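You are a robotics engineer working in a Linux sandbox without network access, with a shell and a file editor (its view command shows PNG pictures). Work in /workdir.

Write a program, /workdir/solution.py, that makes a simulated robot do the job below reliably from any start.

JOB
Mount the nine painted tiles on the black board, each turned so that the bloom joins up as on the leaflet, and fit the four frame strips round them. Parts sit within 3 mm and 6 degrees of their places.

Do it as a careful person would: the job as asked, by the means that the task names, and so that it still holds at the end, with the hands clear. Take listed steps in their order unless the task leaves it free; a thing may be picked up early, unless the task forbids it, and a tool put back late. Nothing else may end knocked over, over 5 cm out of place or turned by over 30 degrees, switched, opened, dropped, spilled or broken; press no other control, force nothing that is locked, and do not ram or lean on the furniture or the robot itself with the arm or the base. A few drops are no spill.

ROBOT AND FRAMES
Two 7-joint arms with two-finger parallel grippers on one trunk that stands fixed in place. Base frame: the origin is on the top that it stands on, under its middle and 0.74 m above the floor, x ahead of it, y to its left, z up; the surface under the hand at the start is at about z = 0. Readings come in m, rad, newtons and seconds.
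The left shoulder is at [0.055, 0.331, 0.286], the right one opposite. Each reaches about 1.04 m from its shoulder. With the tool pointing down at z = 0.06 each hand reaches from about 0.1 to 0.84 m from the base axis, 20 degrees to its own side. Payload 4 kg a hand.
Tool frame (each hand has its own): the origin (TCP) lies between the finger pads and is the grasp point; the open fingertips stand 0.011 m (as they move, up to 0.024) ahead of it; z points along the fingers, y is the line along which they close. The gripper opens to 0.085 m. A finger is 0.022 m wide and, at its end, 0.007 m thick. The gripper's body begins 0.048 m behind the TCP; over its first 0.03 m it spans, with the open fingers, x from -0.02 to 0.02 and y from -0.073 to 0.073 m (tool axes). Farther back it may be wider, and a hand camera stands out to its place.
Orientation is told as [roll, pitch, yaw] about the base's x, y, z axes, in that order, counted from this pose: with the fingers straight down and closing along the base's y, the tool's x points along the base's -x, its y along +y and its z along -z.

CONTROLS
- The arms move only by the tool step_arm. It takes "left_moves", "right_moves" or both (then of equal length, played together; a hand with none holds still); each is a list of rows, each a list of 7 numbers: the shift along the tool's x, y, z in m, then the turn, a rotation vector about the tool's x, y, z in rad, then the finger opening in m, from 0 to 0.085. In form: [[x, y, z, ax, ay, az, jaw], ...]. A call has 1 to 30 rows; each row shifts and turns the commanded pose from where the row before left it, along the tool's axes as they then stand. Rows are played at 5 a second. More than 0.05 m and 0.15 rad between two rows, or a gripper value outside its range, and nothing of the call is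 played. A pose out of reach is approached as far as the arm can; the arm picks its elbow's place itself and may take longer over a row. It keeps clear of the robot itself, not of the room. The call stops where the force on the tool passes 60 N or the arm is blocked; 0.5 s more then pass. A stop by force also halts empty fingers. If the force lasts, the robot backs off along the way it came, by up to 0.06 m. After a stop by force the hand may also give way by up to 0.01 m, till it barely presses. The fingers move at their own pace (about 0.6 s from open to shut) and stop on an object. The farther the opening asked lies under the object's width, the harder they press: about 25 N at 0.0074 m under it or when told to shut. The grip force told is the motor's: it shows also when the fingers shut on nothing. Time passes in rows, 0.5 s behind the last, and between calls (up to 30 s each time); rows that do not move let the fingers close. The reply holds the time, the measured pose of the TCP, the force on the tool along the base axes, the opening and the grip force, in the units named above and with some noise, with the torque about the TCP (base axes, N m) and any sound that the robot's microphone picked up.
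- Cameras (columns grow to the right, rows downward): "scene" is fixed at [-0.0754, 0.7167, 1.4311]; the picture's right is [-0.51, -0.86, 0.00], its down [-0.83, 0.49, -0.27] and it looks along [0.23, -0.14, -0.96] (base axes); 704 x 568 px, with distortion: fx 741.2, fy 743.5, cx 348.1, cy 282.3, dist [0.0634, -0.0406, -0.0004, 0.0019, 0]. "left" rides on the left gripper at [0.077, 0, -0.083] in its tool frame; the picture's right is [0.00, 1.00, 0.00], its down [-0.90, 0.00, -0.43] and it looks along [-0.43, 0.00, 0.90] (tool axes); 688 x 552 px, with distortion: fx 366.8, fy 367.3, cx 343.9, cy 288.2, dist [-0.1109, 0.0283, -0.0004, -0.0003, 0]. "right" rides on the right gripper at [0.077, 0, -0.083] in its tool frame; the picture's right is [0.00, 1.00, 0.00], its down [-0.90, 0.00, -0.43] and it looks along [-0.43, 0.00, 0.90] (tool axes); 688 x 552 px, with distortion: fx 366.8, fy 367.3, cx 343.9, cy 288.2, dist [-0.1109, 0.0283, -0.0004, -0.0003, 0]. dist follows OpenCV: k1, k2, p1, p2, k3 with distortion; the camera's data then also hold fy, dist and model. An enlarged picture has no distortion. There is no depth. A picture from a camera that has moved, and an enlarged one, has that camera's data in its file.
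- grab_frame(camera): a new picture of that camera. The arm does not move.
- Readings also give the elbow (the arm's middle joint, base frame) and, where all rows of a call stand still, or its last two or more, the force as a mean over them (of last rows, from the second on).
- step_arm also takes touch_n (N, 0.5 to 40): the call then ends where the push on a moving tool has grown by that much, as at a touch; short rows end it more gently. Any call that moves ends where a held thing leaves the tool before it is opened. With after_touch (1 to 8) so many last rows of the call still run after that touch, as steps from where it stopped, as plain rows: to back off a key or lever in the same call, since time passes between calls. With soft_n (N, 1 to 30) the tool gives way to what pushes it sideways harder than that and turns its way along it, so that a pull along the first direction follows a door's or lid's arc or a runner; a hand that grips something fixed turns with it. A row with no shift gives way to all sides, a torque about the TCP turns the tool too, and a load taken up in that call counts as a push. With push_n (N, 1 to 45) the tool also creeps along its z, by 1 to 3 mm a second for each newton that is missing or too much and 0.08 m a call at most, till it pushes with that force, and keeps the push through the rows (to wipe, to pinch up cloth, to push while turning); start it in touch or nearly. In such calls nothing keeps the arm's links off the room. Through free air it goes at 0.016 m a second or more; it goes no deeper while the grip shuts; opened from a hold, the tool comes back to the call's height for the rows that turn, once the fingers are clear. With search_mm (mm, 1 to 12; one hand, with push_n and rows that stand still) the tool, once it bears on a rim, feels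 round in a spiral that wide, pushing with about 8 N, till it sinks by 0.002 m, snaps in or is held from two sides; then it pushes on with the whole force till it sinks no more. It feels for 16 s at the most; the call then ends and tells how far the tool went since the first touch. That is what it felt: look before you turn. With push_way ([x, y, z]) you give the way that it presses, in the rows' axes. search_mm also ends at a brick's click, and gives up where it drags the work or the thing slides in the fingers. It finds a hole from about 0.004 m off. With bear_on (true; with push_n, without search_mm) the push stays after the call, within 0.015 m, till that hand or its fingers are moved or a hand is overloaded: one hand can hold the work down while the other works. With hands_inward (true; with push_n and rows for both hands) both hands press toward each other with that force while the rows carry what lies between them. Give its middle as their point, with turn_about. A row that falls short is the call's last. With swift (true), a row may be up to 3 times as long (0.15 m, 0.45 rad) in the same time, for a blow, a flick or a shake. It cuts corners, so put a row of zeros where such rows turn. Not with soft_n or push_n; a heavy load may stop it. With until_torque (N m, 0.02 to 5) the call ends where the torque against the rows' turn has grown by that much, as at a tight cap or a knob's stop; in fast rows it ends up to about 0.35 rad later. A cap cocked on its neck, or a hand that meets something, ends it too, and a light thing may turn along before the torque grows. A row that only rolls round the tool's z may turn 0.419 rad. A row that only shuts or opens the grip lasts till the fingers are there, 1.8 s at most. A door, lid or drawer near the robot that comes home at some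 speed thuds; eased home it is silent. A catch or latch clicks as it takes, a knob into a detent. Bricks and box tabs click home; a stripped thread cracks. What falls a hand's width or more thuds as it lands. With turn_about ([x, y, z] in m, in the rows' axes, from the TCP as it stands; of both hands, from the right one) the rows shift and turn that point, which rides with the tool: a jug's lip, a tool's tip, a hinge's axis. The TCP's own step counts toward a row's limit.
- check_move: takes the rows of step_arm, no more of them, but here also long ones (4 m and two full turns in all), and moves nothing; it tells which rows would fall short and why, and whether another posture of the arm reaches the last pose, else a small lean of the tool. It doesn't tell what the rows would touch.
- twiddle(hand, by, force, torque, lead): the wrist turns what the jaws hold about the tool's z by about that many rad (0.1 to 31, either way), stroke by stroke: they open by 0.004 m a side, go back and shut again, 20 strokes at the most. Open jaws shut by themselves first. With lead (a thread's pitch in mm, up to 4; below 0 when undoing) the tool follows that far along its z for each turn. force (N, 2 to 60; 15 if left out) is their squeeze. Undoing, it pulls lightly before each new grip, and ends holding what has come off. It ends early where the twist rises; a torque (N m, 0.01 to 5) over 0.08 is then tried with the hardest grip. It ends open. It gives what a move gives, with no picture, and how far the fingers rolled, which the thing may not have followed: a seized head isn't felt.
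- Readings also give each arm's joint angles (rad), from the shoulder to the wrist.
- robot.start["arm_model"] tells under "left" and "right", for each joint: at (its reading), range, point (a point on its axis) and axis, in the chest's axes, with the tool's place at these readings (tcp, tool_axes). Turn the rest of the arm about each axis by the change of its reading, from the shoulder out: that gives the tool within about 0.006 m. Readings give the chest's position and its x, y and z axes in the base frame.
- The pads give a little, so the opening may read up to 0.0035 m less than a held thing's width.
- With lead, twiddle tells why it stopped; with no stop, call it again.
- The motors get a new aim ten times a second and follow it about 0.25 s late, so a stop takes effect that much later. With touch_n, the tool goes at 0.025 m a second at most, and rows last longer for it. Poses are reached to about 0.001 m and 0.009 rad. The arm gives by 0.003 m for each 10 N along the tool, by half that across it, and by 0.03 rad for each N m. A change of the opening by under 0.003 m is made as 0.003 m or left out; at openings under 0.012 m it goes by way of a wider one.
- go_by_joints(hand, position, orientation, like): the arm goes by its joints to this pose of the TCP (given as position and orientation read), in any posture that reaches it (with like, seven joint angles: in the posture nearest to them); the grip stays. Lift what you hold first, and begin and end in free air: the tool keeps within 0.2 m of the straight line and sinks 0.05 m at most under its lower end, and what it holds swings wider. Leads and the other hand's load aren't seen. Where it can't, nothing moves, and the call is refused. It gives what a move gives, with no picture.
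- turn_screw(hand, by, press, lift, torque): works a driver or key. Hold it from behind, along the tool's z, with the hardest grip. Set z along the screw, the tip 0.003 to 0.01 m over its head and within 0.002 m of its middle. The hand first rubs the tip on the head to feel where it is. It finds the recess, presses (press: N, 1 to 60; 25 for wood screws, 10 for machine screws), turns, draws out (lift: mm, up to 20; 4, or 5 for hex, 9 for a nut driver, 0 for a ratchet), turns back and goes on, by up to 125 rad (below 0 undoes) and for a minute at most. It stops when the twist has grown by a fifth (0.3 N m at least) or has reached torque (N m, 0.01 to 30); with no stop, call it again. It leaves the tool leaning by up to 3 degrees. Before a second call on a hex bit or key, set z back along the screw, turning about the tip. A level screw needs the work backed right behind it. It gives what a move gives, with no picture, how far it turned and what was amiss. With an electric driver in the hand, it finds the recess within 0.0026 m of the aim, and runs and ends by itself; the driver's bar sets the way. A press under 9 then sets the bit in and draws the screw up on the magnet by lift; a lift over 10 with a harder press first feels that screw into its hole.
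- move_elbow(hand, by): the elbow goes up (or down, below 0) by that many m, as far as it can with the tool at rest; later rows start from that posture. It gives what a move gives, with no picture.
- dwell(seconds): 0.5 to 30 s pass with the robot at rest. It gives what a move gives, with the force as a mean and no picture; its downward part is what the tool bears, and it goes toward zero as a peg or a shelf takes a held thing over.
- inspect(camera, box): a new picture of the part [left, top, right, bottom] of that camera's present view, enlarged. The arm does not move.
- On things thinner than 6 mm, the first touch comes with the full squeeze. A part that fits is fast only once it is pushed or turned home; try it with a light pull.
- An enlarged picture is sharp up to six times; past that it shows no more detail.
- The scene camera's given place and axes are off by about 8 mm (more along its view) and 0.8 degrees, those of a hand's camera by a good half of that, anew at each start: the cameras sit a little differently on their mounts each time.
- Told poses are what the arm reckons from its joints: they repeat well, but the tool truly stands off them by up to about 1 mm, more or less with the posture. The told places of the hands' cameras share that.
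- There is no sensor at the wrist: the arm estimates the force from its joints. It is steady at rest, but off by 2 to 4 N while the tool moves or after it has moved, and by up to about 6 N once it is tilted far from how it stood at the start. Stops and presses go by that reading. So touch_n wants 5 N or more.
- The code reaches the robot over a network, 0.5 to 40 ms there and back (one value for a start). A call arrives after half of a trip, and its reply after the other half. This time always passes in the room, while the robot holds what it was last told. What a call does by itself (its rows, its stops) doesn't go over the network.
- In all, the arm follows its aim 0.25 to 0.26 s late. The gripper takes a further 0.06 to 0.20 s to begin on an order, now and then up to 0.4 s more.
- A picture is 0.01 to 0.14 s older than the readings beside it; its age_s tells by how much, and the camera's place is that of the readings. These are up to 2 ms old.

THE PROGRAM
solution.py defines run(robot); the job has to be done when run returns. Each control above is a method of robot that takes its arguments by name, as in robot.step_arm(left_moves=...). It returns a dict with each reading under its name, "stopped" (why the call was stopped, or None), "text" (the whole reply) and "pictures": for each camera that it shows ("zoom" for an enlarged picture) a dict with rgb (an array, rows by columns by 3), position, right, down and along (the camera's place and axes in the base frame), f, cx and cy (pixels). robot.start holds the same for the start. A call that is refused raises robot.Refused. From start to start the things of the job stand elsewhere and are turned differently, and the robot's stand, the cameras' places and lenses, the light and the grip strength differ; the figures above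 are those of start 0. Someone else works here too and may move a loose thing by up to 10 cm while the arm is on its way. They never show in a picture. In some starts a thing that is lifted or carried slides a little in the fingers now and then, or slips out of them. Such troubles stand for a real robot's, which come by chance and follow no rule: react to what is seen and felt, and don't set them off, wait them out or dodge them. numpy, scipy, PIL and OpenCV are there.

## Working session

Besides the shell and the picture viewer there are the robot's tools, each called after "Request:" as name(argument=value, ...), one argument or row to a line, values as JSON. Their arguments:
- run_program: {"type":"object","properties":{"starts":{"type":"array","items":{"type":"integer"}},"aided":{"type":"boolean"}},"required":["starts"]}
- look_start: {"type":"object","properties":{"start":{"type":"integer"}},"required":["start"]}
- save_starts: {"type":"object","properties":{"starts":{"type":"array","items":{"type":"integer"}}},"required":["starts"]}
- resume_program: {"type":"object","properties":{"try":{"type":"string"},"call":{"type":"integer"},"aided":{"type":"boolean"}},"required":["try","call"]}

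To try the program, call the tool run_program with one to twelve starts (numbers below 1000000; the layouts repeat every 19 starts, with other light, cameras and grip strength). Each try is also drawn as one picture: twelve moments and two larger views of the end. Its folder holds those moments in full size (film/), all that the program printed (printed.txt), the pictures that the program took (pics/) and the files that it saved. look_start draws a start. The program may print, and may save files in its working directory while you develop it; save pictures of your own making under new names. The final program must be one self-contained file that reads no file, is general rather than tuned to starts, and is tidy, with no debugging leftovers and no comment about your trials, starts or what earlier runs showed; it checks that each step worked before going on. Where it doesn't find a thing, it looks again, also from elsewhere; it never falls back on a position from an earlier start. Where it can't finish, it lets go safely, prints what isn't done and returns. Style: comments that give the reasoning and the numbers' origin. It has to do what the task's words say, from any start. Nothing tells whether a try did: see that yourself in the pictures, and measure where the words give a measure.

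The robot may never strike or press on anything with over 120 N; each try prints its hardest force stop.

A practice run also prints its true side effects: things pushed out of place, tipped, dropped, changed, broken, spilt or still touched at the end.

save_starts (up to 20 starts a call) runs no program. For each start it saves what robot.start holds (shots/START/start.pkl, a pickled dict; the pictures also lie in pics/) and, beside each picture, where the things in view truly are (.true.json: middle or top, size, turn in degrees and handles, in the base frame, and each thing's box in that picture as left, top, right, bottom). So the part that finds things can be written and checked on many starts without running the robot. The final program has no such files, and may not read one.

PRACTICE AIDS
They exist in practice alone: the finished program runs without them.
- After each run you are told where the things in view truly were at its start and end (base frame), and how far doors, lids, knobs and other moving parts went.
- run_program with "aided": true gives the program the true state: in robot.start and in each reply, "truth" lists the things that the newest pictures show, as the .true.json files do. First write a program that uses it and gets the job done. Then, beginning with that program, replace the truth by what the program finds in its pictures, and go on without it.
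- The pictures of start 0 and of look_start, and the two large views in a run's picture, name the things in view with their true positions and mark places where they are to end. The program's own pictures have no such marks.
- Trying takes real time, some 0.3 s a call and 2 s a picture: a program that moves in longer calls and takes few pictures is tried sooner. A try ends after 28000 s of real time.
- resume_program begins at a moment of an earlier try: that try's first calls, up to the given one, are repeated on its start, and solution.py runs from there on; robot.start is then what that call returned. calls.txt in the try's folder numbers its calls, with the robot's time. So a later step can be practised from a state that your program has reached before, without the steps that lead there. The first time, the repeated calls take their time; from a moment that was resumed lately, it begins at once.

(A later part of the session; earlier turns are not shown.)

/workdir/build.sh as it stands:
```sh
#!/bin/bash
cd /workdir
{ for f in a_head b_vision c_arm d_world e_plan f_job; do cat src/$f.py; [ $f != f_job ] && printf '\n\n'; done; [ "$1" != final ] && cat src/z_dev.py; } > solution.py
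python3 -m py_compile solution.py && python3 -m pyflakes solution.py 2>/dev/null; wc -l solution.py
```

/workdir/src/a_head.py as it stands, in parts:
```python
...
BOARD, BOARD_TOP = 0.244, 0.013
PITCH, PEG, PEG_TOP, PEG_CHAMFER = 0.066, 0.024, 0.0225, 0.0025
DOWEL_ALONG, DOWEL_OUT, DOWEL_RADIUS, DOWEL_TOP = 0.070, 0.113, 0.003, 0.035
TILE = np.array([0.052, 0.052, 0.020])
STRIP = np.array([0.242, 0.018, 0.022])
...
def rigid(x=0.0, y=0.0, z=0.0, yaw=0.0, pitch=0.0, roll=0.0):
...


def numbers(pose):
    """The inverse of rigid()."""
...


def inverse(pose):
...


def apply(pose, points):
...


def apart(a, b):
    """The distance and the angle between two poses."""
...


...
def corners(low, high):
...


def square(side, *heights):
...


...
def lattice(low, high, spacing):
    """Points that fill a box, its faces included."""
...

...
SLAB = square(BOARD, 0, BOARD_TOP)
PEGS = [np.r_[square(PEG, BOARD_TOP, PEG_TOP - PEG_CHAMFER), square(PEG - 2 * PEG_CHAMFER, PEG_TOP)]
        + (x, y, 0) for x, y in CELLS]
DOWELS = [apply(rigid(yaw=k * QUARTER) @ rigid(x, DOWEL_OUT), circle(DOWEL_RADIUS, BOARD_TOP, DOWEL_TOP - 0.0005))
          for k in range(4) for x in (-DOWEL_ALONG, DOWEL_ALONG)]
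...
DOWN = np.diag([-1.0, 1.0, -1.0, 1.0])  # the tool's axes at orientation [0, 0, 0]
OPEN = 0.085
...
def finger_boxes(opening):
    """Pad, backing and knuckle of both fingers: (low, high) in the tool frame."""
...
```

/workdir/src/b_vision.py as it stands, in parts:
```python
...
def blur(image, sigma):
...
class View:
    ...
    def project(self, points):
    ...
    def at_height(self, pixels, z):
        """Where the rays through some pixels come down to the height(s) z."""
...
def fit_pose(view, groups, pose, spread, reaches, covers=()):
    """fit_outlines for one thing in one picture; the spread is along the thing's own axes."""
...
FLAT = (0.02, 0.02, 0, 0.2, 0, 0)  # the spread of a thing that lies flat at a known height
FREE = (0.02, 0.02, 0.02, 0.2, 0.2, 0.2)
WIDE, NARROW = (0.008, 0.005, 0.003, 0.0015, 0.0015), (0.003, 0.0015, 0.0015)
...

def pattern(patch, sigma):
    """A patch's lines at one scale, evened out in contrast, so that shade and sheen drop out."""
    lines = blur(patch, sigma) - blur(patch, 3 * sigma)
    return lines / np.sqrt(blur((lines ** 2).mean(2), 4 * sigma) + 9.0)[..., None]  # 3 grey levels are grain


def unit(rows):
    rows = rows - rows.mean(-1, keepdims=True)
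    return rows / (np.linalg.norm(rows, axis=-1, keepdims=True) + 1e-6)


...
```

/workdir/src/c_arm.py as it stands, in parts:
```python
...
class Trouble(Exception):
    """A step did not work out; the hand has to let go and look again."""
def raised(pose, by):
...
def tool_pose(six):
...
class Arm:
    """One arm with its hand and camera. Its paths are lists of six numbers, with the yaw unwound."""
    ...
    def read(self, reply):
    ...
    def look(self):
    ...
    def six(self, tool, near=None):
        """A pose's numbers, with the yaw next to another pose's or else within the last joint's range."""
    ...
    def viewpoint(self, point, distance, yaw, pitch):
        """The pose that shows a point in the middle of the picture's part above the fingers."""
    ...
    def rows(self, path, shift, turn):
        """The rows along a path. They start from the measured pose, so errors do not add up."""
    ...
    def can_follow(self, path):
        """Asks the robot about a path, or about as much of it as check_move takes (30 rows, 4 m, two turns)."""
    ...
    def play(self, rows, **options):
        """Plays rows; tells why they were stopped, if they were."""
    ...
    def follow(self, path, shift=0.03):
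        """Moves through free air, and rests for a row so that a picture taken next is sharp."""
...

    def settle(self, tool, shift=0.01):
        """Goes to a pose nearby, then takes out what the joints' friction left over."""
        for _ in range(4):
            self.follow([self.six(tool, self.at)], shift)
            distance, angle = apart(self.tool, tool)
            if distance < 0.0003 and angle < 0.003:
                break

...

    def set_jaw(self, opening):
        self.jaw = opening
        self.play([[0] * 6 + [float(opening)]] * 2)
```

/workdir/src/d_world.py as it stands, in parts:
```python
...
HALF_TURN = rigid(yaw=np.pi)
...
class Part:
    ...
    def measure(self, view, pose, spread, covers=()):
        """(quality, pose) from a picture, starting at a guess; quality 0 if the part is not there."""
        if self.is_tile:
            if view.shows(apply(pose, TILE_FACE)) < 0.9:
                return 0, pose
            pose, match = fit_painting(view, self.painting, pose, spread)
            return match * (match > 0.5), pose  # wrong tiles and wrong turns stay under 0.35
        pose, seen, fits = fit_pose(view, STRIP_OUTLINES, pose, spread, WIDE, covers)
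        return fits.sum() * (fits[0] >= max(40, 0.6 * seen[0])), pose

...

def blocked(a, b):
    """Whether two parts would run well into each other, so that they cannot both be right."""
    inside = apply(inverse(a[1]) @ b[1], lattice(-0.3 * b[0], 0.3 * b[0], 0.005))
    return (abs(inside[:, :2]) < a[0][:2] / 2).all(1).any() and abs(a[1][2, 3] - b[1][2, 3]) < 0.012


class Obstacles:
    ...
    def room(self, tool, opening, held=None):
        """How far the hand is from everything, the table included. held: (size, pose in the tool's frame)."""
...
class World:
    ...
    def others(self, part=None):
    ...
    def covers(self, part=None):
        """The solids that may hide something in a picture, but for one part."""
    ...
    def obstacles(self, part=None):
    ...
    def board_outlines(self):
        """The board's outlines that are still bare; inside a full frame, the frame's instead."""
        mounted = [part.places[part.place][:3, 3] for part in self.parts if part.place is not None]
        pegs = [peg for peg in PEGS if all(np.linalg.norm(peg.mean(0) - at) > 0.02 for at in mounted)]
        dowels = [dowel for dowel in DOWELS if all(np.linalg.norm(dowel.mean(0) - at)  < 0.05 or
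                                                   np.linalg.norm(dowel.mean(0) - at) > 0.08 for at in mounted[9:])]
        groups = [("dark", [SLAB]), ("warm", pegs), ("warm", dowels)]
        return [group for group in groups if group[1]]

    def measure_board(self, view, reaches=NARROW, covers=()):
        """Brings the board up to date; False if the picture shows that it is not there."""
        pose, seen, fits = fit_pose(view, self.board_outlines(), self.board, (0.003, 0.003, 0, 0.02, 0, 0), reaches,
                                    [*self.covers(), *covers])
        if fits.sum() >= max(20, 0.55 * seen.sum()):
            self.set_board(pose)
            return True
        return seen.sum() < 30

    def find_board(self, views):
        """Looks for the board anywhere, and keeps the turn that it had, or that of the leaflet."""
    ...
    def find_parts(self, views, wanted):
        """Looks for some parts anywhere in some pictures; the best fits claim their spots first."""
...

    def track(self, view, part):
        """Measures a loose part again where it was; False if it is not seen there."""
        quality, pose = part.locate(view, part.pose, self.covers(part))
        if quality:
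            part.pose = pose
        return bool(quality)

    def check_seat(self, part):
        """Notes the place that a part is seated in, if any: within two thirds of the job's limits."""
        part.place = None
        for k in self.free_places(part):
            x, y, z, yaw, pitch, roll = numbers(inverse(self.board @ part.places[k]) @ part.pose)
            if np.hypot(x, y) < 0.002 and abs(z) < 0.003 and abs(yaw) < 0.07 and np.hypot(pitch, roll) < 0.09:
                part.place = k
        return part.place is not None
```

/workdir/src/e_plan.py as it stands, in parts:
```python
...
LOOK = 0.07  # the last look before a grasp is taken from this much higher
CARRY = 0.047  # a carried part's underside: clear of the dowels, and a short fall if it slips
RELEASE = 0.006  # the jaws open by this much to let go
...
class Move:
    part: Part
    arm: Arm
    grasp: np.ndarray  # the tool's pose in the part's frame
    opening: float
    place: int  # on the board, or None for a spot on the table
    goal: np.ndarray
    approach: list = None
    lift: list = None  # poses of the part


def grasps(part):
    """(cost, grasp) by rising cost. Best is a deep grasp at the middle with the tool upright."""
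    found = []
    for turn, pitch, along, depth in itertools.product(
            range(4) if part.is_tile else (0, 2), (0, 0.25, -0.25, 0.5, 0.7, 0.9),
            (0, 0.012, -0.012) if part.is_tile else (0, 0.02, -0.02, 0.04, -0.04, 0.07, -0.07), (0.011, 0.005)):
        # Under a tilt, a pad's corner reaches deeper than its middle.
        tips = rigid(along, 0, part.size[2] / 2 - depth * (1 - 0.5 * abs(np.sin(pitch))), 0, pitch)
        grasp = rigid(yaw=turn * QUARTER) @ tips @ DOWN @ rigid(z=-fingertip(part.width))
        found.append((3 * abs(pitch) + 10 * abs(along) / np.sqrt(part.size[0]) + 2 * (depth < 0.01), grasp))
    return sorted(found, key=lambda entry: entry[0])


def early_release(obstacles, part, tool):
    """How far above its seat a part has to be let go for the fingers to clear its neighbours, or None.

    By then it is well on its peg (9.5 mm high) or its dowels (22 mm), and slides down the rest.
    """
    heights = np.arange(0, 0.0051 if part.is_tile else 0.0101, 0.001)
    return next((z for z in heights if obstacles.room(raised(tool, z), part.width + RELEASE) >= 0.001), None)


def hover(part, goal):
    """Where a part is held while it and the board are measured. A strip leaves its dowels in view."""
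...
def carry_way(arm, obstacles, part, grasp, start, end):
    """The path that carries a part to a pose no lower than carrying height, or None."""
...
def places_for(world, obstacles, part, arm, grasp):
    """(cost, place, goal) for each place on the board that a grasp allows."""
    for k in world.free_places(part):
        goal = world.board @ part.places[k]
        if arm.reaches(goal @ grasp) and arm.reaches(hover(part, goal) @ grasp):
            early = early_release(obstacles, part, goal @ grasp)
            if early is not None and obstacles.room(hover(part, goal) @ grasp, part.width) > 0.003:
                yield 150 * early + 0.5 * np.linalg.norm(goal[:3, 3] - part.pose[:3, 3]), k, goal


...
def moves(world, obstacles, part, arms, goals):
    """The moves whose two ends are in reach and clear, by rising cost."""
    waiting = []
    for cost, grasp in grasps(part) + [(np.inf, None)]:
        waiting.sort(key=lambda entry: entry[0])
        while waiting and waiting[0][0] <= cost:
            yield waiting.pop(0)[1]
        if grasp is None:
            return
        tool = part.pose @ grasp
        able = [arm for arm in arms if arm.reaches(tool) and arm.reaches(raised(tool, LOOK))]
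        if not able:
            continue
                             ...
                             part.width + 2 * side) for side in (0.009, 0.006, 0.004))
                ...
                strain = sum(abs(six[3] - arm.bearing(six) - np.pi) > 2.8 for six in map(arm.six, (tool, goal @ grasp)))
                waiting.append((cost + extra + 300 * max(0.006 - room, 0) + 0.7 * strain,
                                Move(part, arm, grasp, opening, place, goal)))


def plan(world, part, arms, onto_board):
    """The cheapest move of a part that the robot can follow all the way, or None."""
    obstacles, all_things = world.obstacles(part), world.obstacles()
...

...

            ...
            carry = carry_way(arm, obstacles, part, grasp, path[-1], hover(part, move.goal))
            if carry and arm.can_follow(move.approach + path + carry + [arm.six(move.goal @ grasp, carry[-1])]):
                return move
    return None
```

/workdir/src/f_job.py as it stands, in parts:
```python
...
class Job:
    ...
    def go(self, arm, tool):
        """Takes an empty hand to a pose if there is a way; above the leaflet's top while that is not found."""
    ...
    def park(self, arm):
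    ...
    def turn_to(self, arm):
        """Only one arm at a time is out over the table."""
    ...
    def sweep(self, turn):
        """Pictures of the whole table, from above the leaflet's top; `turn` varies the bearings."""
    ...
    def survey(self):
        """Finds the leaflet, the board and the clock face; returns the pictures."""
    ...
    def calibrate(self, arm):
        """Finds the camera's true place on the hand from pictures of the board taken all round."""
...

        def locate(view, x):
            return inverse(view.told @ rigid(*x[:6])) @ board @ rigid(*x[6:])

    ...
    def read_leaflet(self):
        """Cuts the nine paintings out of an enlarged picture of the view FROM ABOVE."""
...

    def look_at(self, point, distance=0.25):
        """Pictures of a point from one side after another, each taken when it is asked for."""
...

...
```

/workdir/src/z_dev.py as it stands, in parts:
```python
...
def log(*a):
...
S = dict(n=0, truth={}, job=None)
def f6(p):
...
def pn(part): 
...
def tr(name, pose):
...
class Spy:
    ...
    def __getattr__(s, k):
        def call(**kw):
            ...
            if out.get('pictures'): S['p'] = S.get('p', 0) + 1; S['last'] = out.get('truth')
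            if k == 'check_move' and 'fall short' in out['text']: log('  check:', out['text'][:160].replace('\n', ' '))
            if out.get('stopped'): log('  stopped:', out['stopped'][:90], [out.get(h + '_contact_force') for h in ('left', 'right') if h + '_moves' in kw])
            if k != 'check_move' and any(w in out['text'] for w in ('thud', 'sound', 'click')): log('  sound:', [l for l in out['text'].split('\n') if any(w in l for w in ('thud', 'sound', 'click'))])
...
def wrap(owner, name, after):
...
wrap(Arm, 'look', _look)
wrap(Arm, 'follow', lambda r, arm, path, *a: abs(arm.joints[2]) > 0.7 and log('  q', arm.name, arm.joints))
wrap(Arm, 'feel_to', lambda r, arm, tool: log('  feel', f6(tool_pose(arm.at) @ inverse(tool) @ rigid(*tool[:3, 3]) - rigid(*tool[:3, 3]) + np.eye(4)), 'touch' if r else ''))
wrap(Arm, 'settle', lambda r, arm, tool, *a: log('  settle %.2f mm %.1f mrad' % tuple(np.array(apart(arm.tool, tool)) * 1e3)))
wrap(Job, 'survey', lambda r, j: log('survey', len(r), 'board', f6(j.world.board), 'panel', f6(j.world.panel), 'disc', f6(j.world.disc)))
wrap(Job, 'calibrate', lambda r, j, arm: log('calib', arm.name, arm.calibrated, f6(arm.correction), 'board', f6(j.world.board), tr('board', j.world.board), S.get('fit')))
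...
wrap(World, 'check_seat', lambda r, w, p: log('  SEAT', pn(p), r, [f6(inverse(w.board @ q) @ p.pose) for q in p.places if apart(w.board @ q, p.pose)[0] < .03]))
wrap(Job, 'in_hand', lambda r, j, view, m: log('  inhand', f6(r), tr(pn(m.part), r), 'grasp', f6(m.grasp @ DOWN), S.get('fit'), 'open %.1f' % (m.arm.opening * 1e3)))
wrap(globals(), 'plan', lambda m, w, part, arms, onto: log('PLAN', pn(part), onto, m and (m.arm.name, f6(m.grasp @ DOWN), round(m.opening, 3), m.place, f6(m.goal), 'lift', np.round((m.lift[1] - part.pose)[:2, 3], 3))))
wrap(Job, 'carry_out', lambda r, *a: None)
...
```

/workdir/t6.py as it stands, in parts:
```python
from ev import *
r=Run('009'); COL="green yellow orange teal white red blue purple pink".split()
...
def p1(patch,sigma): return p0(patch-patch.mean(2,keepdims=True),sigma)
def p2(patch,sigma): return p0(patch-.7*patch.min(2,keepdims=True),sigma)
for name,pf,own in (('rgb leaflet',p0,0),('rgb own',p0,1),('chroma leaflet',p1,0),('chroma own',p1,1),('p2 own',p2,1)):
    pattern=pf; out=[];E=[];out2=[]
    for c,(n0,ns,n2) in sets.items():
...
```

```bash
cd /workdir && sed -i 's/^from ev import \*/from ev import *\nimport ev/; s/    pattern=pf; out/    ev.pattern=pf; out/' t6.py && python3 - <<'E'
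s=open('/workdir/t6.py').read()
s=s.replace("for name,pf,own in (('rgb leaflet',p0,0),('rgb own',p0,1),('chroma leaflet',p1,0),('chroma own',p1,1),('p2 own',p2,1)):",
"""def p3(patch,sigma):
    if sigma>1: return p1(patch,sigma)
    g=patch.max(2); lines=cv2.morphologyEx(blur(g,.6),cv2.MORPH_BLACKHAT,np.ones((5,5)))
    lines=blur(lines,.7); return (lines/np.sqrt(blur(lines**2,4)+25))[...,None]
for name,pf,own in (('chroma leaflet',p1,0),('chroma own',p1,1),('lines leaflet',p3,0),('lines own',p3,1)):""")
open('/workdir/t6.py','w').write(s)
E
python3 t6.py
```

```text
chroma leaflet rms [0.82 0.75 0.95]
   gre 0.85: 0.4/-0.7/0(0.96) 0.7/-0.7/-1(0.96) 0.5/-0.6/-1(0.96) yel 0.94: 1.1/-0.2/1(0.97) 1.2/-0.2/0(0.97) ora 0.98: 1.9/1.0/-0(0.97) 0.6/-0.4/-0(0.96) tea 0.97: 1.2/-0.5/1(0.92) 1.4/0.3/1(0.94) whi 0.94: 0.5/0.4/1(0.94) 0.9/0.2/-1(0.94) red 0.96: 0.8/-0.1/-1(0.97) 0.4/-0.1/-0(0.94) blu 0.97: 1.4/0.2/-0(0.95) 1.2/-1.2/0(0.97) 1.6/-2.6/-4(0.96) 0.4/-1.1/-2(0.97) 0.6/-1.0/-2(0.97) pur 0.97: 1.7/-1.6/1(0.84) 1.5/1.4/-0(0.96)
   seated 2.0/1.2/1 1.1/1.8/1 1.0/0.7/0 1.1/1.8/1 0.3/0.5/0 0.2/0.6/2 0.8/1.7/0 1.2/2.5/1
chroma own rms [0.97 0.78 1.38]
   gre 0.85: 0.7/-0.3/1(0.88) 0.9/-0.7/0(0.86) 0.5/-0.4/-0(0.86) yel 0.94: 1.4/0.0/0(0.94) 1.4/-0.1/0(0.94) ora 0.98: 1.2/0.8/6(0.48) 0.6/-1.0/-0(0.97) tea 0.97: 0.9/-0.1/1(0.93) 1.7/0.6/1(0.96) whi 0.94: 0.5/-0.0/1(0.97) 1.0/-0.3/-2(0.98) red 0.96: 1.2/-0.6/-1(0.97) 0.7/-0.4/-0(0.97) blu 0.97: 1.3/0.2/-0(0.95) 1.6/-2.3/0(0.97) 2.0/-3.5/-3(0.96) 0.2/-1.7/-1(0.97) 1.7/-2.9/-3(0.97) pur 0.97: 2.0/-2.0/2(0.85) 1.5/1.4/-0(0.97)
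   seated 4.3/4.0/3 2.5/-1.7/6 0.6/-0.6/1 1.0/1.3/2 0.3/0.3/1 0.4/0.1/1 0.2/0.6/1 0.7/0.5/0
lines leaflet rms [1.   0.95 1.62]
   gre 0.66: 0.8/-1.1/0(0.87) 0.9/-1.3/-1(0.90) 1.9/-1.7/-2(0.90) yel 0.99: 0.6/-0.7/1(0.95) 1.0/-0.5/0(0.95) ora 0.98: 1.2/0.3/0(0.90) 0.7/-1.0/-1(0.92) tea 0.97: 2.0/-1.4/1(0.89) 1.2/-0.2/1(0.95) whi 0.99: 0.6/0.7/1(0.95) 0.9/0.5/-1(0.97) red 0.99: 1.1/-0.6/-0(0.94) 0.6/-0.3/-0(0.94) blu 0.96: 2.0/-0.8/0(0.84) 1.8/-2.9/0(0.87) 2.1/-3.5/-4(0.87) 1.0/-2.9/-3(0.86) 1.3/-2.3/-3(0.87) pur 0.98: 1.7/-1.6/1(0.77) 2.1/2.0/-0(0.97)
   seated 1.7/0.8/1 1.2/2.2/1 0.8/0.5/0 0.8/1.1/1 0.6/1.2/0 0.3/0.7/1 0.9/1.7/0 0.6/0.8/1
lines own rms [1.21 0.98 1.82]
   gre 0.66: 1.4/0.4/1(0.61) 1.9/0.6/1(0.64) 0.7/0.2/0(0.65) yel 0.99: 0.3/-1.1/1(0.96) 0.9/-0.6/1(0.95) ora 0.98: 1.6/-2.0/6(0.39) 0.9/-1.6/-0(0.92) tea 0.97: 2.2/-1.8/1(0.89) 1.1/-0.3/0(0.93) whi 0.99: 0.6/0.3/2(0.96) 0.8/-0.1/-1(0.98) red 0.99: 1.6/-1.3/-0(0.94) 1.1/-1.0/-0(0.93) blu 0.96: 2.5/-1.1/-1(0.84) 2.0/-3.0/0(0.88) 2.2/-3.8/-3(0.88) 0.9/-2.7/-2(0.87) 2.3/-3.7/-3(0.88) pur 0.98: 1.9/-1.9/1(0.78) 1.5/1.3/-0(0.96)
   seated 3.3/3.2/4 5.1/-6.5/7 0.7/-1.1/1 0.9/1.0/2 0.8/1.7/1 0.3/0.1/1 0.3/0.5/0 0.6/0.4/1
```

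```bash
cd /workdir && cat src/a_head.py src/b_vision.py src/c_arm.py > solution.py && cat >> solution.py <<'E'

def run(robot):
    a=Arm(robot,'right'); f=open('dev.txt','w')
    def e(t):
        d=a.at-a.six(t,a.at); return "%.1f %.1f %.1f|%d %d %d"%tuple(d*1e3)
    def still(n=1): return [[0]*6+[a.jaw]]*n
    for k,(x,y,yaw) in enumerate(((.36,-.15,2.),(.45,-.05,3.6),(.3,0,5.))):
        t=tool_pose((x,y,.12,yaw,0,0))
        a.follow([a.six(raised(t,.05))]); print('arrive',e(raised(t,.05)),file=f)
        o=[]
        for i in range(8): a.follow([a.six(raised(t,.05),a.at)]); o.append(e(raised(t,.05)))
        print(' repeat',' ; '.join(o),file=f); o=[]
        for i in range(3): a.play(still(3)); o.append(e(raised(t,.05)))
        print(' still',' ; '.join(o),file=f); o=[]
        for z in np.arange(.044,.0,-.006): a.follow([a.six(raised(t,z),a.at)]); o.append(e(raised(t,z)))
        print(' steps',' ; '.join(o),file=f); o=[]
        # open loop steps
        for i in range(8):
            a.play([[0,0,.003,0,0,0,a.jaw]]+still()); o.append(e(raised(t,.002-.003*(i+1))))
        print(' open',' ; '.join(o),file=f); o=[]
        t2=raised(t,-.022)
        for i in range(8):
            tt=raised(t2,-.002*(i+1)); d=a.six(tt,a.at); d[[0,1,3,4,5]]=a.at[[0,1,3,4,5]]+.5*(d-a.at)[[0,1,3,4,5]]
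            a.follow([d]); o.append(e(tt))
        print(' half',' ; '.join(o),file=f); o=[]
E
```

```text
(no output)
```

Request:
run_program(
  starts=[7],
  aided=true,
)

```text
start 7: the program ran to its end; ended at 114 s after 109 calls; force stops 0; side effects: none; picture: runs/010_start7/film.png
truly, at the start (base frame, m): black mounting board middle [0.362, -0.074, 0.018], turned -84.0 degrees; blue bloom tile middle [0.375, 0.403, 0.01], turned 108.0 degrees; purple bloom tile middle [0.572, 0.36, 0.01], turned 144.0 degrees; pink bloom tile middle [0.348, 0.26, 0.01], turned -35.0 degrees; teal bloom tile middle [0.547, 0.231, 0.01], turned 6.0 degrees; white bloom tile middle [0.089, 0.232, 0.01], turned -145.0 degrees; red bloom tile middle [0.439, 0.13, 0.01], turned 167.0 degrees; green bloom tile middle [0.281, 0.366, 0.01], turned 133.0 degrees; yellow bloom tile middle [0.364, 0.124, 0.01], turned -89.0 degrees; orange bloom tile middle [0.158, 0.09, 0.01], turned 0.0 degrees; oak frame strip middle [0.358, -0.235, 0.011], turned 0.0 degrees; oak frame strip middle [0.328, -0.29, 0.011], turned 0.0 degrees; oak frame strip middle [0.358, -0.339, 0.011], turned -1.0 degrees; oak frame strip middle [0.225, -0.418, 0.011], turned -179.0 degrees; leaflet middle [0.663, -0.066, 0.133], turned -90.0 degrees; painted clock face middle [0.358, -0.585, 0.048], turned -90.0 degrees
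truly, at the end (base frame, m): black mounting board middle [0.362, -0.074, 0.018], turned -84.0 degrees; blue bloom tile middle [0.375, 0.403, 0.01], turned 108.0 degrees; purple bloom tile middle [0.572, 0.36, 0.01], turned 144.0 degrees; pink bloom tile middle [0.348, 0.26, 0.01], turned -35.0 degrees; teal bloom tile middle [0.547, 0.231, 0.01], turned 6.0 degrees; white bloom tile middle [0.089, 0.232, 0.01], turned -145.0 degrees; red bloom tile middle [0.439, 0.13, 0.01], turned 167.0 degrees; green bloom tile middle [0.281, 0.366, 0.01], turned 133.0 degrees; yellow bloom tile middle [0.364, 0.124, 0.01], turned -89.0 degrees; orange bloom tile middle [0.158, 0.09, 0.01], turned 0.0 degrees; oak frame strip middle [0.358, -0.235, 0.011], turned 0.0 degrees; oak frame strip middle [0.328, -0.29, 0.011], turned 0.0 degrees; oak frame strip middle [0.358, -0.339, 0.011], turned -1.0 degrees; oak frame strip middle [0.225, -0.418, 0.011], turned -179.0 degrees; leaflet middle [0.663, -0.066, 0.133], turned -90.0 degrees
```

```bash
cd /workdir && cat runs/010_start7/dev.txt
```

```text
arrive 0.2 -0.4 -1.5|1 3 0
 repeat 0.0 0.6 0.0|1 2 0 ; 0.2 -0.8 -0.4|1 2 0 ; -0.2 0.5 0.6|1 -6 -5 ; -0.1 -0.6 -0.2|-6 -2 7 ; -0.2 0.4 -0.5|1 3 -2 ; 0.5 0.1 0.3|1 2 -2 ; -0.2 0.2 0.1|1 3 -2 ; 0.0 0.1 0.1|-6 -9 3
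 still -0.1 0.1 0.1|-6 -9 3 ; -0.1 0.1 0.1|-6 -9 3 ; -0.1 0.1 0.1|-6 -9 3
 steps -0.2 -0.8 0.0|1 4 0 ; 0.1 -0.1 -0.4|1 2 0 ; 0.4 -0.1 0.1|1 2 -2 ; -0.4 0.6 0.7|1 -2 7 ; 0.1 0.2 -0.2|-6 -5 -5 ; 0.4 -0.4 -0.4|1 2 -2 ; -0.6 0.0 0.1|1 2 -2 ; 0.1 0.2 -0.3|1 -2 7
 open 0.1 0.0 -0.2|1 -2 7 ; 0.2 0.0 -0.4|1 -2 7 ; 0.2 0.0 -0.3|1 -2 7 ; 0.5 0.2 -0.7|1 -2 7 ; 0.6 0.0 -0.4|1 -2 7 ; 0.5 -0.1 -0.3|1 -2 7 ; 0.6 -0.2 -0.2|1 -2 7 ; 0.4 0.0 -0.3|1 -2 7
 half -0.2 0.3 0.4|1 -2 7 ; -0.2 0.3 -0.5|-6 2 -1 ; 0.2 -0.4 0.3|1 2 -2 ; 0.0 0.3 0.1|1 2 0 ; 0.1 0.2 -0.1|1 2 -2 ; -0.1 -0.7 -0.1|1 2 -2 ; -0.1 0.3 -0.2|-2 -7 4 ; 0.2 -0.6 0.4|-2 -3 -5
arrive 0.4 1.1 -0.8|4 -1 4
 repeat 0.3 -0.3 0.1|-4 2 -4 ; -0.4 0.1 0.1|4 -2 4 ; 0.4 -0.2 -0.1|-4 2 -4 ; -0.6 -0.1 0.0|4 -2 5 ; 0.4 0.4 -0.1|0 -5 -4 ; 0.1 0.3 0.0|0 4 2 ; 0.3 -0.7 0.2|0 -4 -3 ; -0.4 0.5 -0.1|0 3 2
 still -0.3 0.6 -0.2|0 3 0 ; -0.3 0.5 -0.2|0 3 0 ; -0.3 0.6 -0.2|0 3 0
 steps -0.3 -0.3 -0.3|0 3 0 ; -0.1 -0.2 -0.2|4 -5 3 ; 0.2 -0.1 0.4|-4 0 -5 ; 0.4 0.4 0.1|4 -5 3 ; -0.2 -0.2 -0.3|4 5 -2 ; -0.1 0.2 -0.1|-4 0 5 ; 0.5 -0.1 0.5|4 5 -2 ; -0.6 0.2 -0.4|-4 -7 2
 open -1.1 0.5 -0.6|-4 -7 2 ; -1.0 0.5 -0.4|-4 -7 2 ; -0.8 0.0 -0.5|-4 -7 2 ; -0.8 0.1 -0.3|-4 -7 2 ; -0.5 0.4 -0.3|-4 -7 2 ; -0.6 0.1 -0.2|-4 -7 2 ; -0.3 0.1 -0.6|-4 -7 2 ; -0.1 0.2 -0.5|-4 -7 2
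 half -0.2 0.1 0.4|-4 -7 2 ; -0.8 -0.4 -0.6|1 4 -2 ; 0.2 -0.4 0.3|1 4 -2 ; 0.1 -0.5 0.3|1 4 -2 ; -0.4 0.5 -0.4|0 -2 1 ; -0.3 0.4 0.5|0 -2 1 ; 0.1 -0.4 0.3|0 -3 1 ; 0.1 0.1 -0.2|0 -2 1
arrive 0.3 0.8 -0.7|-2 4 2
 repeat -0.1 -0.5 0.2|-2 -4 0 ; 0.0 0.3 0.1|6 4 2 ; -0.2 -0.4 0.1|-2 -5 0 ; 0.0 0.2 -0.4|-2 3 2 ; 0.3 0.2 -0.2|5 -5 0 ; -0.1 -0.4 -0.1|-2 7 -7 ; -0.1 -0.5 0.0|-2 4 2 ; 0.2 0.5 -0.1|5 -4 0
 still 0.2 0.5 -0.1|5 -4 0 ; 0.1 0.5 -0.1|5 -4 0 ; 0.2 0.5 -0.1|5 -4 0
 steps -0.6 0.2 0.3|-2 -5 0 ; -0.1 0.0 0.0|6 6 1 ; 0.1 -0.1 0.2|-2 -4 0 ; 0.4 0.2 0.4|-2 -4 0 ; 0.0 -0.5 0.0|-2 3 2 ; 0.0 0.2 -0.8|2 3 0 ; 0.3 -0.2 0.4|2 -3 -2 ; -0.6 0.1 -0.1|2 4 2
 open -0.7 -0.1 0.1|2 4 2 ; -0.7 0.2 -0.1|2 4 2 ; -0.2 0.3 -0.4|2 4 2 ; -0.2 0.3 -0.2|2 4 2 ; -0.2 0.2 0.0|2 4 2 ; 0.0 0.0 -0.2|2 4 2 ; -0.2 0.2 -0.3|2 4 2 ; 0.0 0.0 0.2|2 4 2
 half -0.9 0.2 -0.4|2 4 2 ; 0.2 0.3 0.7|-6 -3 0 ; 0.1 0.4 -0.3|2 -3 0 ; -0.1 0.3 -0.5|2 -3 0 ; -0.1 -0.6 -0.2|2 4 2 ; 0.2 -0.2 0.6|2 4 2 ; 0.1 -0.1 0.3|-6 -3 0 ; -0.4 0.3 -0.1|2 -2 -7
```

```bash
cd /workdir && python3 - <<'E'
def sub(p,*pairs):
    s=open(p).read()
    for a,b in pairs:
        if isinstance(a,tuple): a=s[s.index(a[0]):s.index(a[1],s.index(a[0]))] if a[1] else s[s.index(a[0]):]
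        assert s.count(a)==1,(p,a[:60],s.count(a))
        s=s.replace(a,b)
    open(p,'w').write(s)
open('sub.py','w').write('''def sub(p,*pairs):
    p='/workdir/src/'+p+'.py'; s=open(p).read()
    for a,b in pairs:
        if isinstance(a,tuple): a=s[s.index(a[0]):s.index(a[1],s.index(a[0]))] if a[1] else s[s.index(a[0]):]
        assert s.count(a)==1,(p,a[:60],s.count(a))
        s=s.replace(a,b)
    open(p,'w').write(s)
''')
sub('src/b_vision.py',(('def pattern(','def unit('),'''def pattern(patch, sigma):
    """A patch's lines at one scale, evened out in contrast. The glaze's sheen is white, so grey is taken out."""
    colour = patch - patch.mean(2, keepdims=True)
    lines = blur(colour, sigma) - blur(colour, 3 * sigma)
    return lines / np.sqrt(blur((lines ** 2).mean(2), 4 * sigma) + 9.0)[..., None]  # 3 levels are grain


'''))
sub('src/c_arm.py',(('    def settle(','    def set_jaw('),'''    def settle(self, tool, points, within):
        """Goes to a pose nearby, till some points of the tool's frame are right as seen from above.

        The joints stick and slip by about 0.5 mm and 8 mrad, so a correction may take several goes.
        """
        for _ in range(15):
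            self.follow([self.six(tool, self.at)], 0.012)
            if np.linalg.norm((apply(self.tool, points) - apply(tool, points))[:, :2], axis=1).max() < within:
                break

    def lower_to(self, z):
        """Creeps straight down, and tells if it stopped at a touch; 8 N is twice the force reading's drift."""
        return self.play(self.rows([np.r_[self.at[:2], z, self.at[3:]]], 0.005, 1), touch_n=8)

    def rise(self, by):
        self.follow([self.at + (0, 0, by, 0, 0, 0)], 0.012)

'''))
sub('src/d_world.py',
(('    def locate(','def blocked('),'''    def locate(self, view, guess, covers=(), levels=()):
        """As measure(), for a part at rest: flat on the table or one of some levels, unless it clearly is not."""
        quality, pose = self.measure(view, guess, FREE, covers)
        doubt = 0.025 * np.linalg.norm(view.pose[:3, 3] - pose[:3, 3])  # size gives distance this well
        z = min(np.r_[0, levels] + self.size[2] / 2, key=lambda z: abs(z - pose[2, 3]))
        if abs(pose[2, 3] - z) < doubt and pose[2, 2] > np.cos(0.12):
            x, y, _ = view.at_height(view.project(pose[None, :3, 3]), z)[0]
            quality, pose = self.measure(view, rigid(x, y, z, numbers(pose)[3]), FLAT, covers)
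        if not self.is_tile:  # only the mitres tell a strip's long side from its short one
            turned = self.measure(view, pose @ HALF_TURN, FLAT, covers)
            if turned[0] > quality + 2:
                return turned
        return quality, pose


'''),
("return match * (match > 0.5), pose  # wrong tiles and wrong turns stay under 0.35","return match * (match > 0.7), pose"),
(('        mounted = [part.places','        groups = [("dark", [SLAB])'),'''        mounted = [(part.size, inverse(part.places[part.place])) for part in self.parts if part.place is not None]
        pegs, dowels = ([solid for solid in solids
                         if not any((abs(apply(into, solid.mean(0))) < size / 2).all() for size, into in mounted)]
                        for solids in (PEGS, DOWELS))
'''),
("""        return [group for group in groups if group[1]]
""","""        return [group for group in groups if group[1]] if dowels else [("warm", [square(BOARD, BOARD_TOP, DOWEL_TOP)])]
"""),
("""    def measure_board(self, view, reaches=NARROW, covers=()):""","""    def measure_board(self, view, reaches=NARROW):"""),
("""        pose, seen, fits = fit_pose(view, self.board_outlines(), self.board, (0.003, 0.003, 0, 0.02, 0, 0), reaches,
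                                    [*self.covers(), *covers])
""","""        outlines = self.board_outlines()
        pose, seen, fits = fit_pose(view, outlines, self.board, (0.003, 0.003, 0, 0.02, 0, 0), reaches,
                                    self.covers() if len(outlines) > 1 else ())
"""),
("""part.locate(view, part.pose, self.covers(part))""","""part.locate(view, part.pose, self.covers(part), [BOARD_TOP] if self.on_board(part.pose) else [])"""),
("""    def track(self""","""    def on_board(self, pose):
        return abs(apply(inverse(self.board), pose[:3, 3])[:2]).max() < BOARD / 2

    def track(self"""),
("np.hypot(x, y) < 0.002 and","np.hypot(x, y) < 0.0024 and"),("abs(yaw) < 0.07 and","abs(yaw) < 0.084 and"),("within two thirds of","within four fifths of"),
)
sub('src/e_plan.py',
("found.append((3 * abs(pitch) + 10 * abs(along) / np.sqrt(part.size[0]) + 2 * (depth < 0.01), grasp))","found.append((5 * abs(pitch) + 0.5 * (pitch < 0) + 6 * abs(along) / part.size[0] + 2 * (depth < 0.01), grasp))"),
("yield 150 * early +","yield 100 * early +"),
("+ 0.7 * strain,","+ 0.4 * strain + (arm is not arms[0]),"),
('''    """The moves whose two ends are in reach and clear, by rising cost."""''','''    """The moves whose two ends are in reach and clear, by rising cost; the first arm is preferred."""'''),
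('''def plan(world, part, arms, onto_board):
    """The cheapest move of a part that the robot can follow all the way, or None."""''','''def plan(world, part, arms, onto_board, turn_to):
    """The cheapest move of a part that the robot can follow all the way, or None.

    turn_to(arm) gets the other arm out of the way, which has to come before asking the robot.
    """'''),
('''            if carry and arm.can_follow(move.approach + path + carry + [arm.six(move.goal @ grasp, carry[-1])]):
                return move
''','''            if carry:
                turn_to(arm)
                if arm.can_follow(move.approach + path + carry + [arm.six(move.goal @ grasp, carry[-1])]):
                    return move
'''))
sub('src/f_job.py',(('    def look_at(',None),'''    def ready_arms(self):
        return sorted((arm for arm in self.arms if arm.calibrated), key=lambda arm: arm is not self.busy)

    def look_at(self, point, distance):
        """Pictures of a point from one side after another, each taken when it is asked for."""
        for arm in self.ready_arms():
            for yaw in arm.at[3] + np.array([0, 1.5, -1.5, 3.0]):
                tools = [arm.viewpoint(point, distance, yaw, pitch) for pitch in (0.2, 0.5, -0.1, 0.75)]
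                if any(map(arm.reaches, tools)):
                    self.turn_to(arm)
                    if any(self.go(arm, tool) for tool in tools):
                        yield arm.look()

    def hunt(self, part):
        """Looks for a part round where it was last known."""
        near = np.r_[part.pose[:2, 3], 0.01]
        part.pose = part.place = None
        for view in self.look_at(near, 0.3):
            self.world.find_parts([view], [part])
            if part.pose is not None:
                return

    def check_board(self):
        """Makes sure of the board's pose, and of each part that counts as mounted."""
        world = self.world
        unsure = [part for part in world.parts if part.place is not None]
        for view in self.look_at(apply(world.board, (0, 0, BOARD_TOP)), 0.32):
            if not (world.measure_board(view) or world.find_board([view]) and world.measure_board(view, WIDE)):
                continue
            unsure = [part for part in unsure if not (world.track(view, part) and world.check_seat(part))]
            if not unsure:
                return
        for part in unsure:
            self.hunt(part)

    def pick(self, move):
        """Takes a part up; False if the look before the grasp calls for another plan."""
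        world, arm, part = self.world, move.arm, move.part
        arm.jaw = move.opening
        arm.follow(move.approach, 0.04)
        view, expected = arm.look(), part.pose
        if not world.track(view, part):
            self.hunt(part)
            return False
        for other in world.others(part):
            if other.place is None and apart(other.pose, part.pose)[0] < 0.12:
                world.track(view, other)
        tool, (distance, angle) = part.pose @ move.grasp, apart(part.pose, expected)
        if distance > 0.008 or angle > 0.1 or world.obstacles(part).room(tool, move.opening) < 0.002:
            return False
        arm.settle(raised(tool, 0.025), corners(*finger_boxes(move.opening)[0]), 0.0012)
        if arm.lower_to(tool[2, 3]):
            raise Trouble(f"a finger touched something beside {part.name}")
        move.origin, move.grasp = part.pose, centred(inverse(part.pose) @ arm.tool)
        arm.set_jaw(part.width - 0.012)  # far enough under the width for the full squeeze
        if not arm.holds(part.width):
            raise Trouble(f"the jaws did not close on {part.name}")
        shift = arm.tool[:3, 3] - expected[:3, 3]
        arm.follow([np.r_[pose[:3, 3] + shift, arm.at[3:]] for pose in move.lift], 0.01)
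        return True

    def in_hand(self, move):
        """Takes a picture and measures how the part sits in the fingers now; returns the picture."""
        part, view = move.part, move.arm.look()
        if not move.arm.holds(part.width):
            raise Trouble(f"{part.name} has left the fingers")
        # Between the pads a part can only slide, and turn about the line along which they close.
        across = abs(move.grasp[1, 1]) > 0.5
        spread = (0.01, 0.001, 0.01, 0.01, 0.2, 0.01) if across else (0.001, 0.01, 0.01, 0.01, 0.01, 0.2)
        part.pose = view.tool @ inverse(move.grasp)
        quality, pose = part.measure(view, part.pose, spread)
        distance, angle = apart(pose, part.pose)
        # A painting gives a held tile only to 1 mm and 2 degrees: less is no sign that it has slid.
        if quality and (not part.is_tile or distance > 0.002 or angle > 0.06):
            part.pose, move.grasp = pose, inverse(pose) @ view.tool
        return view

    def carry(self, move, to):
        arm = move.arm
        path = carry_way(arm, self.world.obstacles(move.part), move.part, move.grasp, arm.at, to)
        if not path:
            raise Trouble(f"there is no clear way for {move.part.name}")
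        arm.follow(path)

    def seat(self, move):
        """Lowers a part onto its peg or dowels, as far as the fingers may go."""
        world, arm, part = self.world, move.arm, move.part
        guide, within = (PEG_TOP - BOARD_TOP, 0.0008) if part.is_tile else (DOWEL_TOP - BOARD_TOP, 0.00035)
        sockets = square(PEG, -TILE[2] / 2) if part.is_tile else [(x, 0, -STRIP[2] / 2) for x in (-DOWEL_ALONG, DOWEL_ALONG)]
        for _ in range(4):
            self.carry(move, hover(part, world.board @ part.places[move.place]))
            if not world.measure_board(self.in_hand(move)):
                raise Trouble("the board is not where it was")
            move.goal = world.board @ part.places[move.place]
            seated = move.goal @ move.grasp
            early = early_release(world.obstacles(part), part, seated)
            if early is None:
                raise Trouble(f"the fingers have no room to mount {part.name}")
            arm.follow([arm.six(raised(seated, z), arm.at) for z in (CARRY - BOARD_TOP, guide + 0.006)], 0.012)
            arm.settle(raised(seated, guide + 0.003), apply(inverse(move.grasp), sockets), within)
            arm.lower_to(seated[2, 3] + (early or -0.002))
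            self.in_hand(move)
            if apply(part.pose, part.body)[:, 2].max() < BOARD_TOP + part.size[2] + early + 0.003:
                return
            arm.rise(guide)
        raise Trouble(f"{part.name} would not go down into its place")

    def set_down(self, move):
        """Lowers a part onto a free spot."""
        self.carry(move, raised(move.goal, CARRY))
        self.in_hand(move)
        tool = move.goal @ move.grasp
        move.arm.settle(raised(tool, 0.025), apply(inverse(move.grasp), move.part.body), 0.002)
        move.arm.lower_to(tool[2, 3] - 0.002)

    def let_go(self, move):
        move.arm.set_jaw(move.part.width + RELEASE)
        move.arm.rise(LOOK)
        move.arm.set_jaw(OPEN)

    def carry_out(self, move):
        world, part = self.world, move.part
        if not self.pick(move):
            return
        self.in_hand(move)
        if move.place is None:
            self.set_down(move)
        else:
            self.seat(move)
        self.let_go(move)
        view, part.pose = move.arm.look(), move.goal
        if move.place is not None:
            world.measure_board(view)
        if world.track(view, part):
            world.check_seat(part)
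        else:
            self.hunt(part)

    def recover(self, move):
        """Gets the hand empty and clear after some trouble, and looks at what has become of things."""
        arm, part = move.arm, move.part
        if move.origin is not None:
            part.pose = arm.tool @ inverse(move.grasp)
        if arm.holds(part.width):
            try:
                arm.rise(max(0, CARRY - apply(part.pose, part.body)[:, 2].min()))
                move.goal = move.origin
                self.set_down(move)
            except Trouble:
                if arm.holds(part.width):
                    arm.lower_to(arm.at[2] - 0.15)
            part.pose = arm.tool @ inverse(move.grasp)
            self.let_go(move)
        elif arm.at[2] < 0.12:
            arm.rise(0.12 - arm.at[2])
        self.hunt(part)
        self.check_board()

    def next_move(self):
        """Tiles go before strips, as on the leaflet; a detour over the table is the last choice."""
        loose = [part for part in self.world.parts if part.place is None]
        loose = [part for part in loose if part.is_tile == loose[0].is_tile and part.pose is not None]
        for onto_board, part in itertools.product((True, False), loose):
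            move = plan(self.world, part, self.ready_arms(), onto_board, self.turn_to)
            if move:
                return move
        return None

    def work(self):
        world = self.world
        views = self.survey()
        for arm in self.arms[::-1]:
            self.calibrate(arm)
        self.read_leaflet()
        world.find_parts([view for view in views if view.arm.calibrated], world.parts)
        known = np.concatenate([apply(part.pose, part.body) for part in world.others()] + [apply(world.board, SLAB)])
        hull = cv2.convexHull(np.float32(known[:, :2]))
        world.table = [spot for spot in lattice(known.min(0)[:2], known.max(0)[:2], 0.025)
                       if cv2.pointPolygonTest(hull, spot.tolist(), True) > 0.03]
        turns = [20, -15, 10]
        for _ in range(30):
            if all(part.place is not None for part in world.parts):
                self.check_board()
                if all(part.place is not None for part in world.parts):
                    return
            move = self.next_move()
            if move:
                try:
                    self.carry_out(move)
                except Trouble:
                    self.recover(move)
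            elif turns:
                views = [view for view in self.sweep(turns.pop(0)) if view.arm.calibrated]
                world.find_parts(views, [part for part in world.parts if part.place is None])
            else:
                return


def run(robot):
    job = Job(robot)
    try:
        job.work()
    except Trouble as trouble:
        print("Stopped:", trouble)
    for arm in job.arms:
        job.park(arm)
    for part in job.world.parts:
        if part.place is None:
            print("Not done:", part.name, "is not mounted.")
'''))
sub('src/e_plan.py',("    lift: list = None  # poses of the part\n","    lift: list = None  # poses of the part\n    origin: np.ndarray = None  # where the part lay when the jaws closed\n"),
("def early_release(",'''def centred(grasp):
    """A grasp as it is once the closing pads have squared the part up and pushed it to their middle."""
    along_pads = np.round(grasp[:3, 1])
    tool = np.eye(4)
    tool[:3, :3] = Rotation.from_rotvec(np.cross(grasp[:3, 1], along_pads)).as_matrix() @ grasp[:3, :3]
    tool[:3, 3] = grasp[:3, 3] * (1 - abs(along_pads))
    return tool


def early_release('''))
sub('src/c_arm.py',("    def set_jaw(",'''    def holds(self, width):
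        """The jaws stand at a part's width although told to go on; the pads give by up to 3.5 mm."""
        return self.jaw < width and abs(self.opening - width) < 0.004

    def set_jaw('''))
sub('src/z_dev.py',
(("wrap(Arm, 'follow'","wrap(Job, 'survey'"),'''wrap(Arm, 'lower_to', lambda r, arm, z: log('  lower %.1f' % ((arm.at[2] - z) * 1e3), 'touch' if r else ''))
def _st(r, arm, tool, pts, w):
    e = np.linalg.norm((apply(arm.tool, pts) - apply(tool, pts))[:, :2], axis=1).max()
    if w < .0005 or e > w: log('  settle %.2f' % (e * 1e3))
wrap(Arm, 'settle', _st)
'''),
("lambda r, j, view, m: log('  inhand', f6(r), tr(pn(m.part), r), 'grasp', f6(m.grasp @ DOWN), S.get('fit'), 'open %.1f' % (m.arm.opening * 1e3)))","lambda r, j, m: log('  inhand', f6(m.part.pose), tr(pn(m.part), m.part.pose), 'g', f6(m.grasp @ DOWN), S.get('fit')))"),
("lambda m, w, part, arms, onto: log('PLAN', pn(part), onto, m and (m.arm.name, f6(m.grasp @ DOWN), round(m.opening, 3), m.place, f6(m.goal), 'lift', np.round((m.lift[1] - part.pose)[:2, 3], 3))))","lambda m, w, part, arms, onto, _: log('PLAN', pn(part), onto, m and f'{m.arm.name} {f6(m.grasp @ DOWN)} {m.opening:.3f} {m.place} {f6(m.goal)} lift {np.round((m.lift[1] - part.pose)[:2, 3], 3)}'))"),
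("out['text'][:160]","out['text'][:130]"),("out['stopped'][:90]","out['stopped'][:75]"),
("            if out.get('stopped'): log(","            if out.get('stopped') and 'as much as' not in out['stopped']: log("))
E
./build.sh
cat > sm.sh <<'E'
#!/bin/bash
# short summary of runs
for d in "$@"; do echo "== $d"; grep -E "TROUBLE|REFUSED|stopped|sound|None|False|Trace|Error|END" $d/dev.txt | cut -c1-170 | head -${N:-25}; echo "plans $(grep -c PLAN $d/dev.txt) checks-failed $(grep -c check: $d/dev.txt)"; done
E
chmod +x sm.sh
```

```text
1434 solution.py
```

Request:
run_program(
  starts=[7],
  aided=true,
)

```text
start 7: the program ran to its end; ended at 1905 s after 1335 calls; force stops 0; side effects: none; picture: runs/011_start7/film.png
truly, at the start (base frame, m): black mounting board middle [0.362, -0.074, 0.018], turned -84.0 degrees; blue bloom tile middle [0.375, 0.403, 0.01], turned 108.0 degrees; purple bloom tile middle [0.572, 0.36, 0.01], turned 144.0 degrees; pink bloom tile middle [0.348, 0.26, 0.01], turned -35.0 degrees; teal bloom tile middle [0.547, 0.231, 0.01], turned 6.0 degrees; white bloom tile middle [0.089, 0.232, 0.01], turned -145.0 degrees; red bloom tile middle [0.439, 0.13, 0.01], turned 167.0 degrees; green bloom tile middle [0.281, 0.366, 0.01], turned 133.0 degrees; yellow bloom tile middle [0.364, 0.124, 0.01], turned -89.0 degrees; orange bloom tile middle [0.158, 0.09, 0.01], turned 0.0 degrees; oak frame strip middle [0.358, -0.235, 0.011], turned 0.0 degrees; oak frame strip middle [0.328, -0.29, 0.011], turned 0.0 degrees; oak frame strip middle [0.358, -0.339, 0.011], turned -1.0 degrees; oak frame strip middle [0.225, -0.418, 0.011], turned -179.0 degrees; leaflet middle [0.663, -0.066, 0.133], turned -90.0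 degrees; painted clock face middle [0.358, -0.585, 0.048], turned -90.0 degrees
truly, at the end (base frame, m): black mounting board middle [0.361, -0.075, 0.018], turned -84.0 degrees; blue bloom tile middle [0.288, -0.017, 0.023], turned -84.0 degrees; purple bloom tile middle [0.297, -0.083, 0.023], turned -84.0 degrees; pink bloom tile middle [0.303, -0.148, 0.023], turned -84.0 degrees; teal bloom tile middle [0.355, -0.01, 0.023], turned -84.0 degrees; white bloom tile middle [0.362, -0.076, 0.023], turned -84.0 degrees; red bloom tile middle [0.369, -0.14, 0.023], turned -84.0 degrees; green bloom tile middle [0.419, -0.003, 0.023], turned -84.0 degrees; yellow bloom tile middle [0.426, -0.068, 0.023], turned -84.0 degrees; orange bloom tile middle [0.435, -0.134, 0.023], turned -84.0 degrees; oak frame strip middle [0.36, -0.232, 0.011], turned 2.0 degrees; oak frame strip middle [0.35, 0.037, 0.024], turned 6.0 degrees; oak frame strip middle [0.474, -0.063, 0.024], turned -84.0 degrees; oak frame strip middle [0.25, -0.088, 0.024], turned 96.0 degrees; painted clock face middle [0.358, -0.585, 0.048], turned -90.0 degrees; face rest middle [0.358, -0.585, 0.023], turned -90.0 degrees
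Not done: frame strip 4 is not mounted.
```

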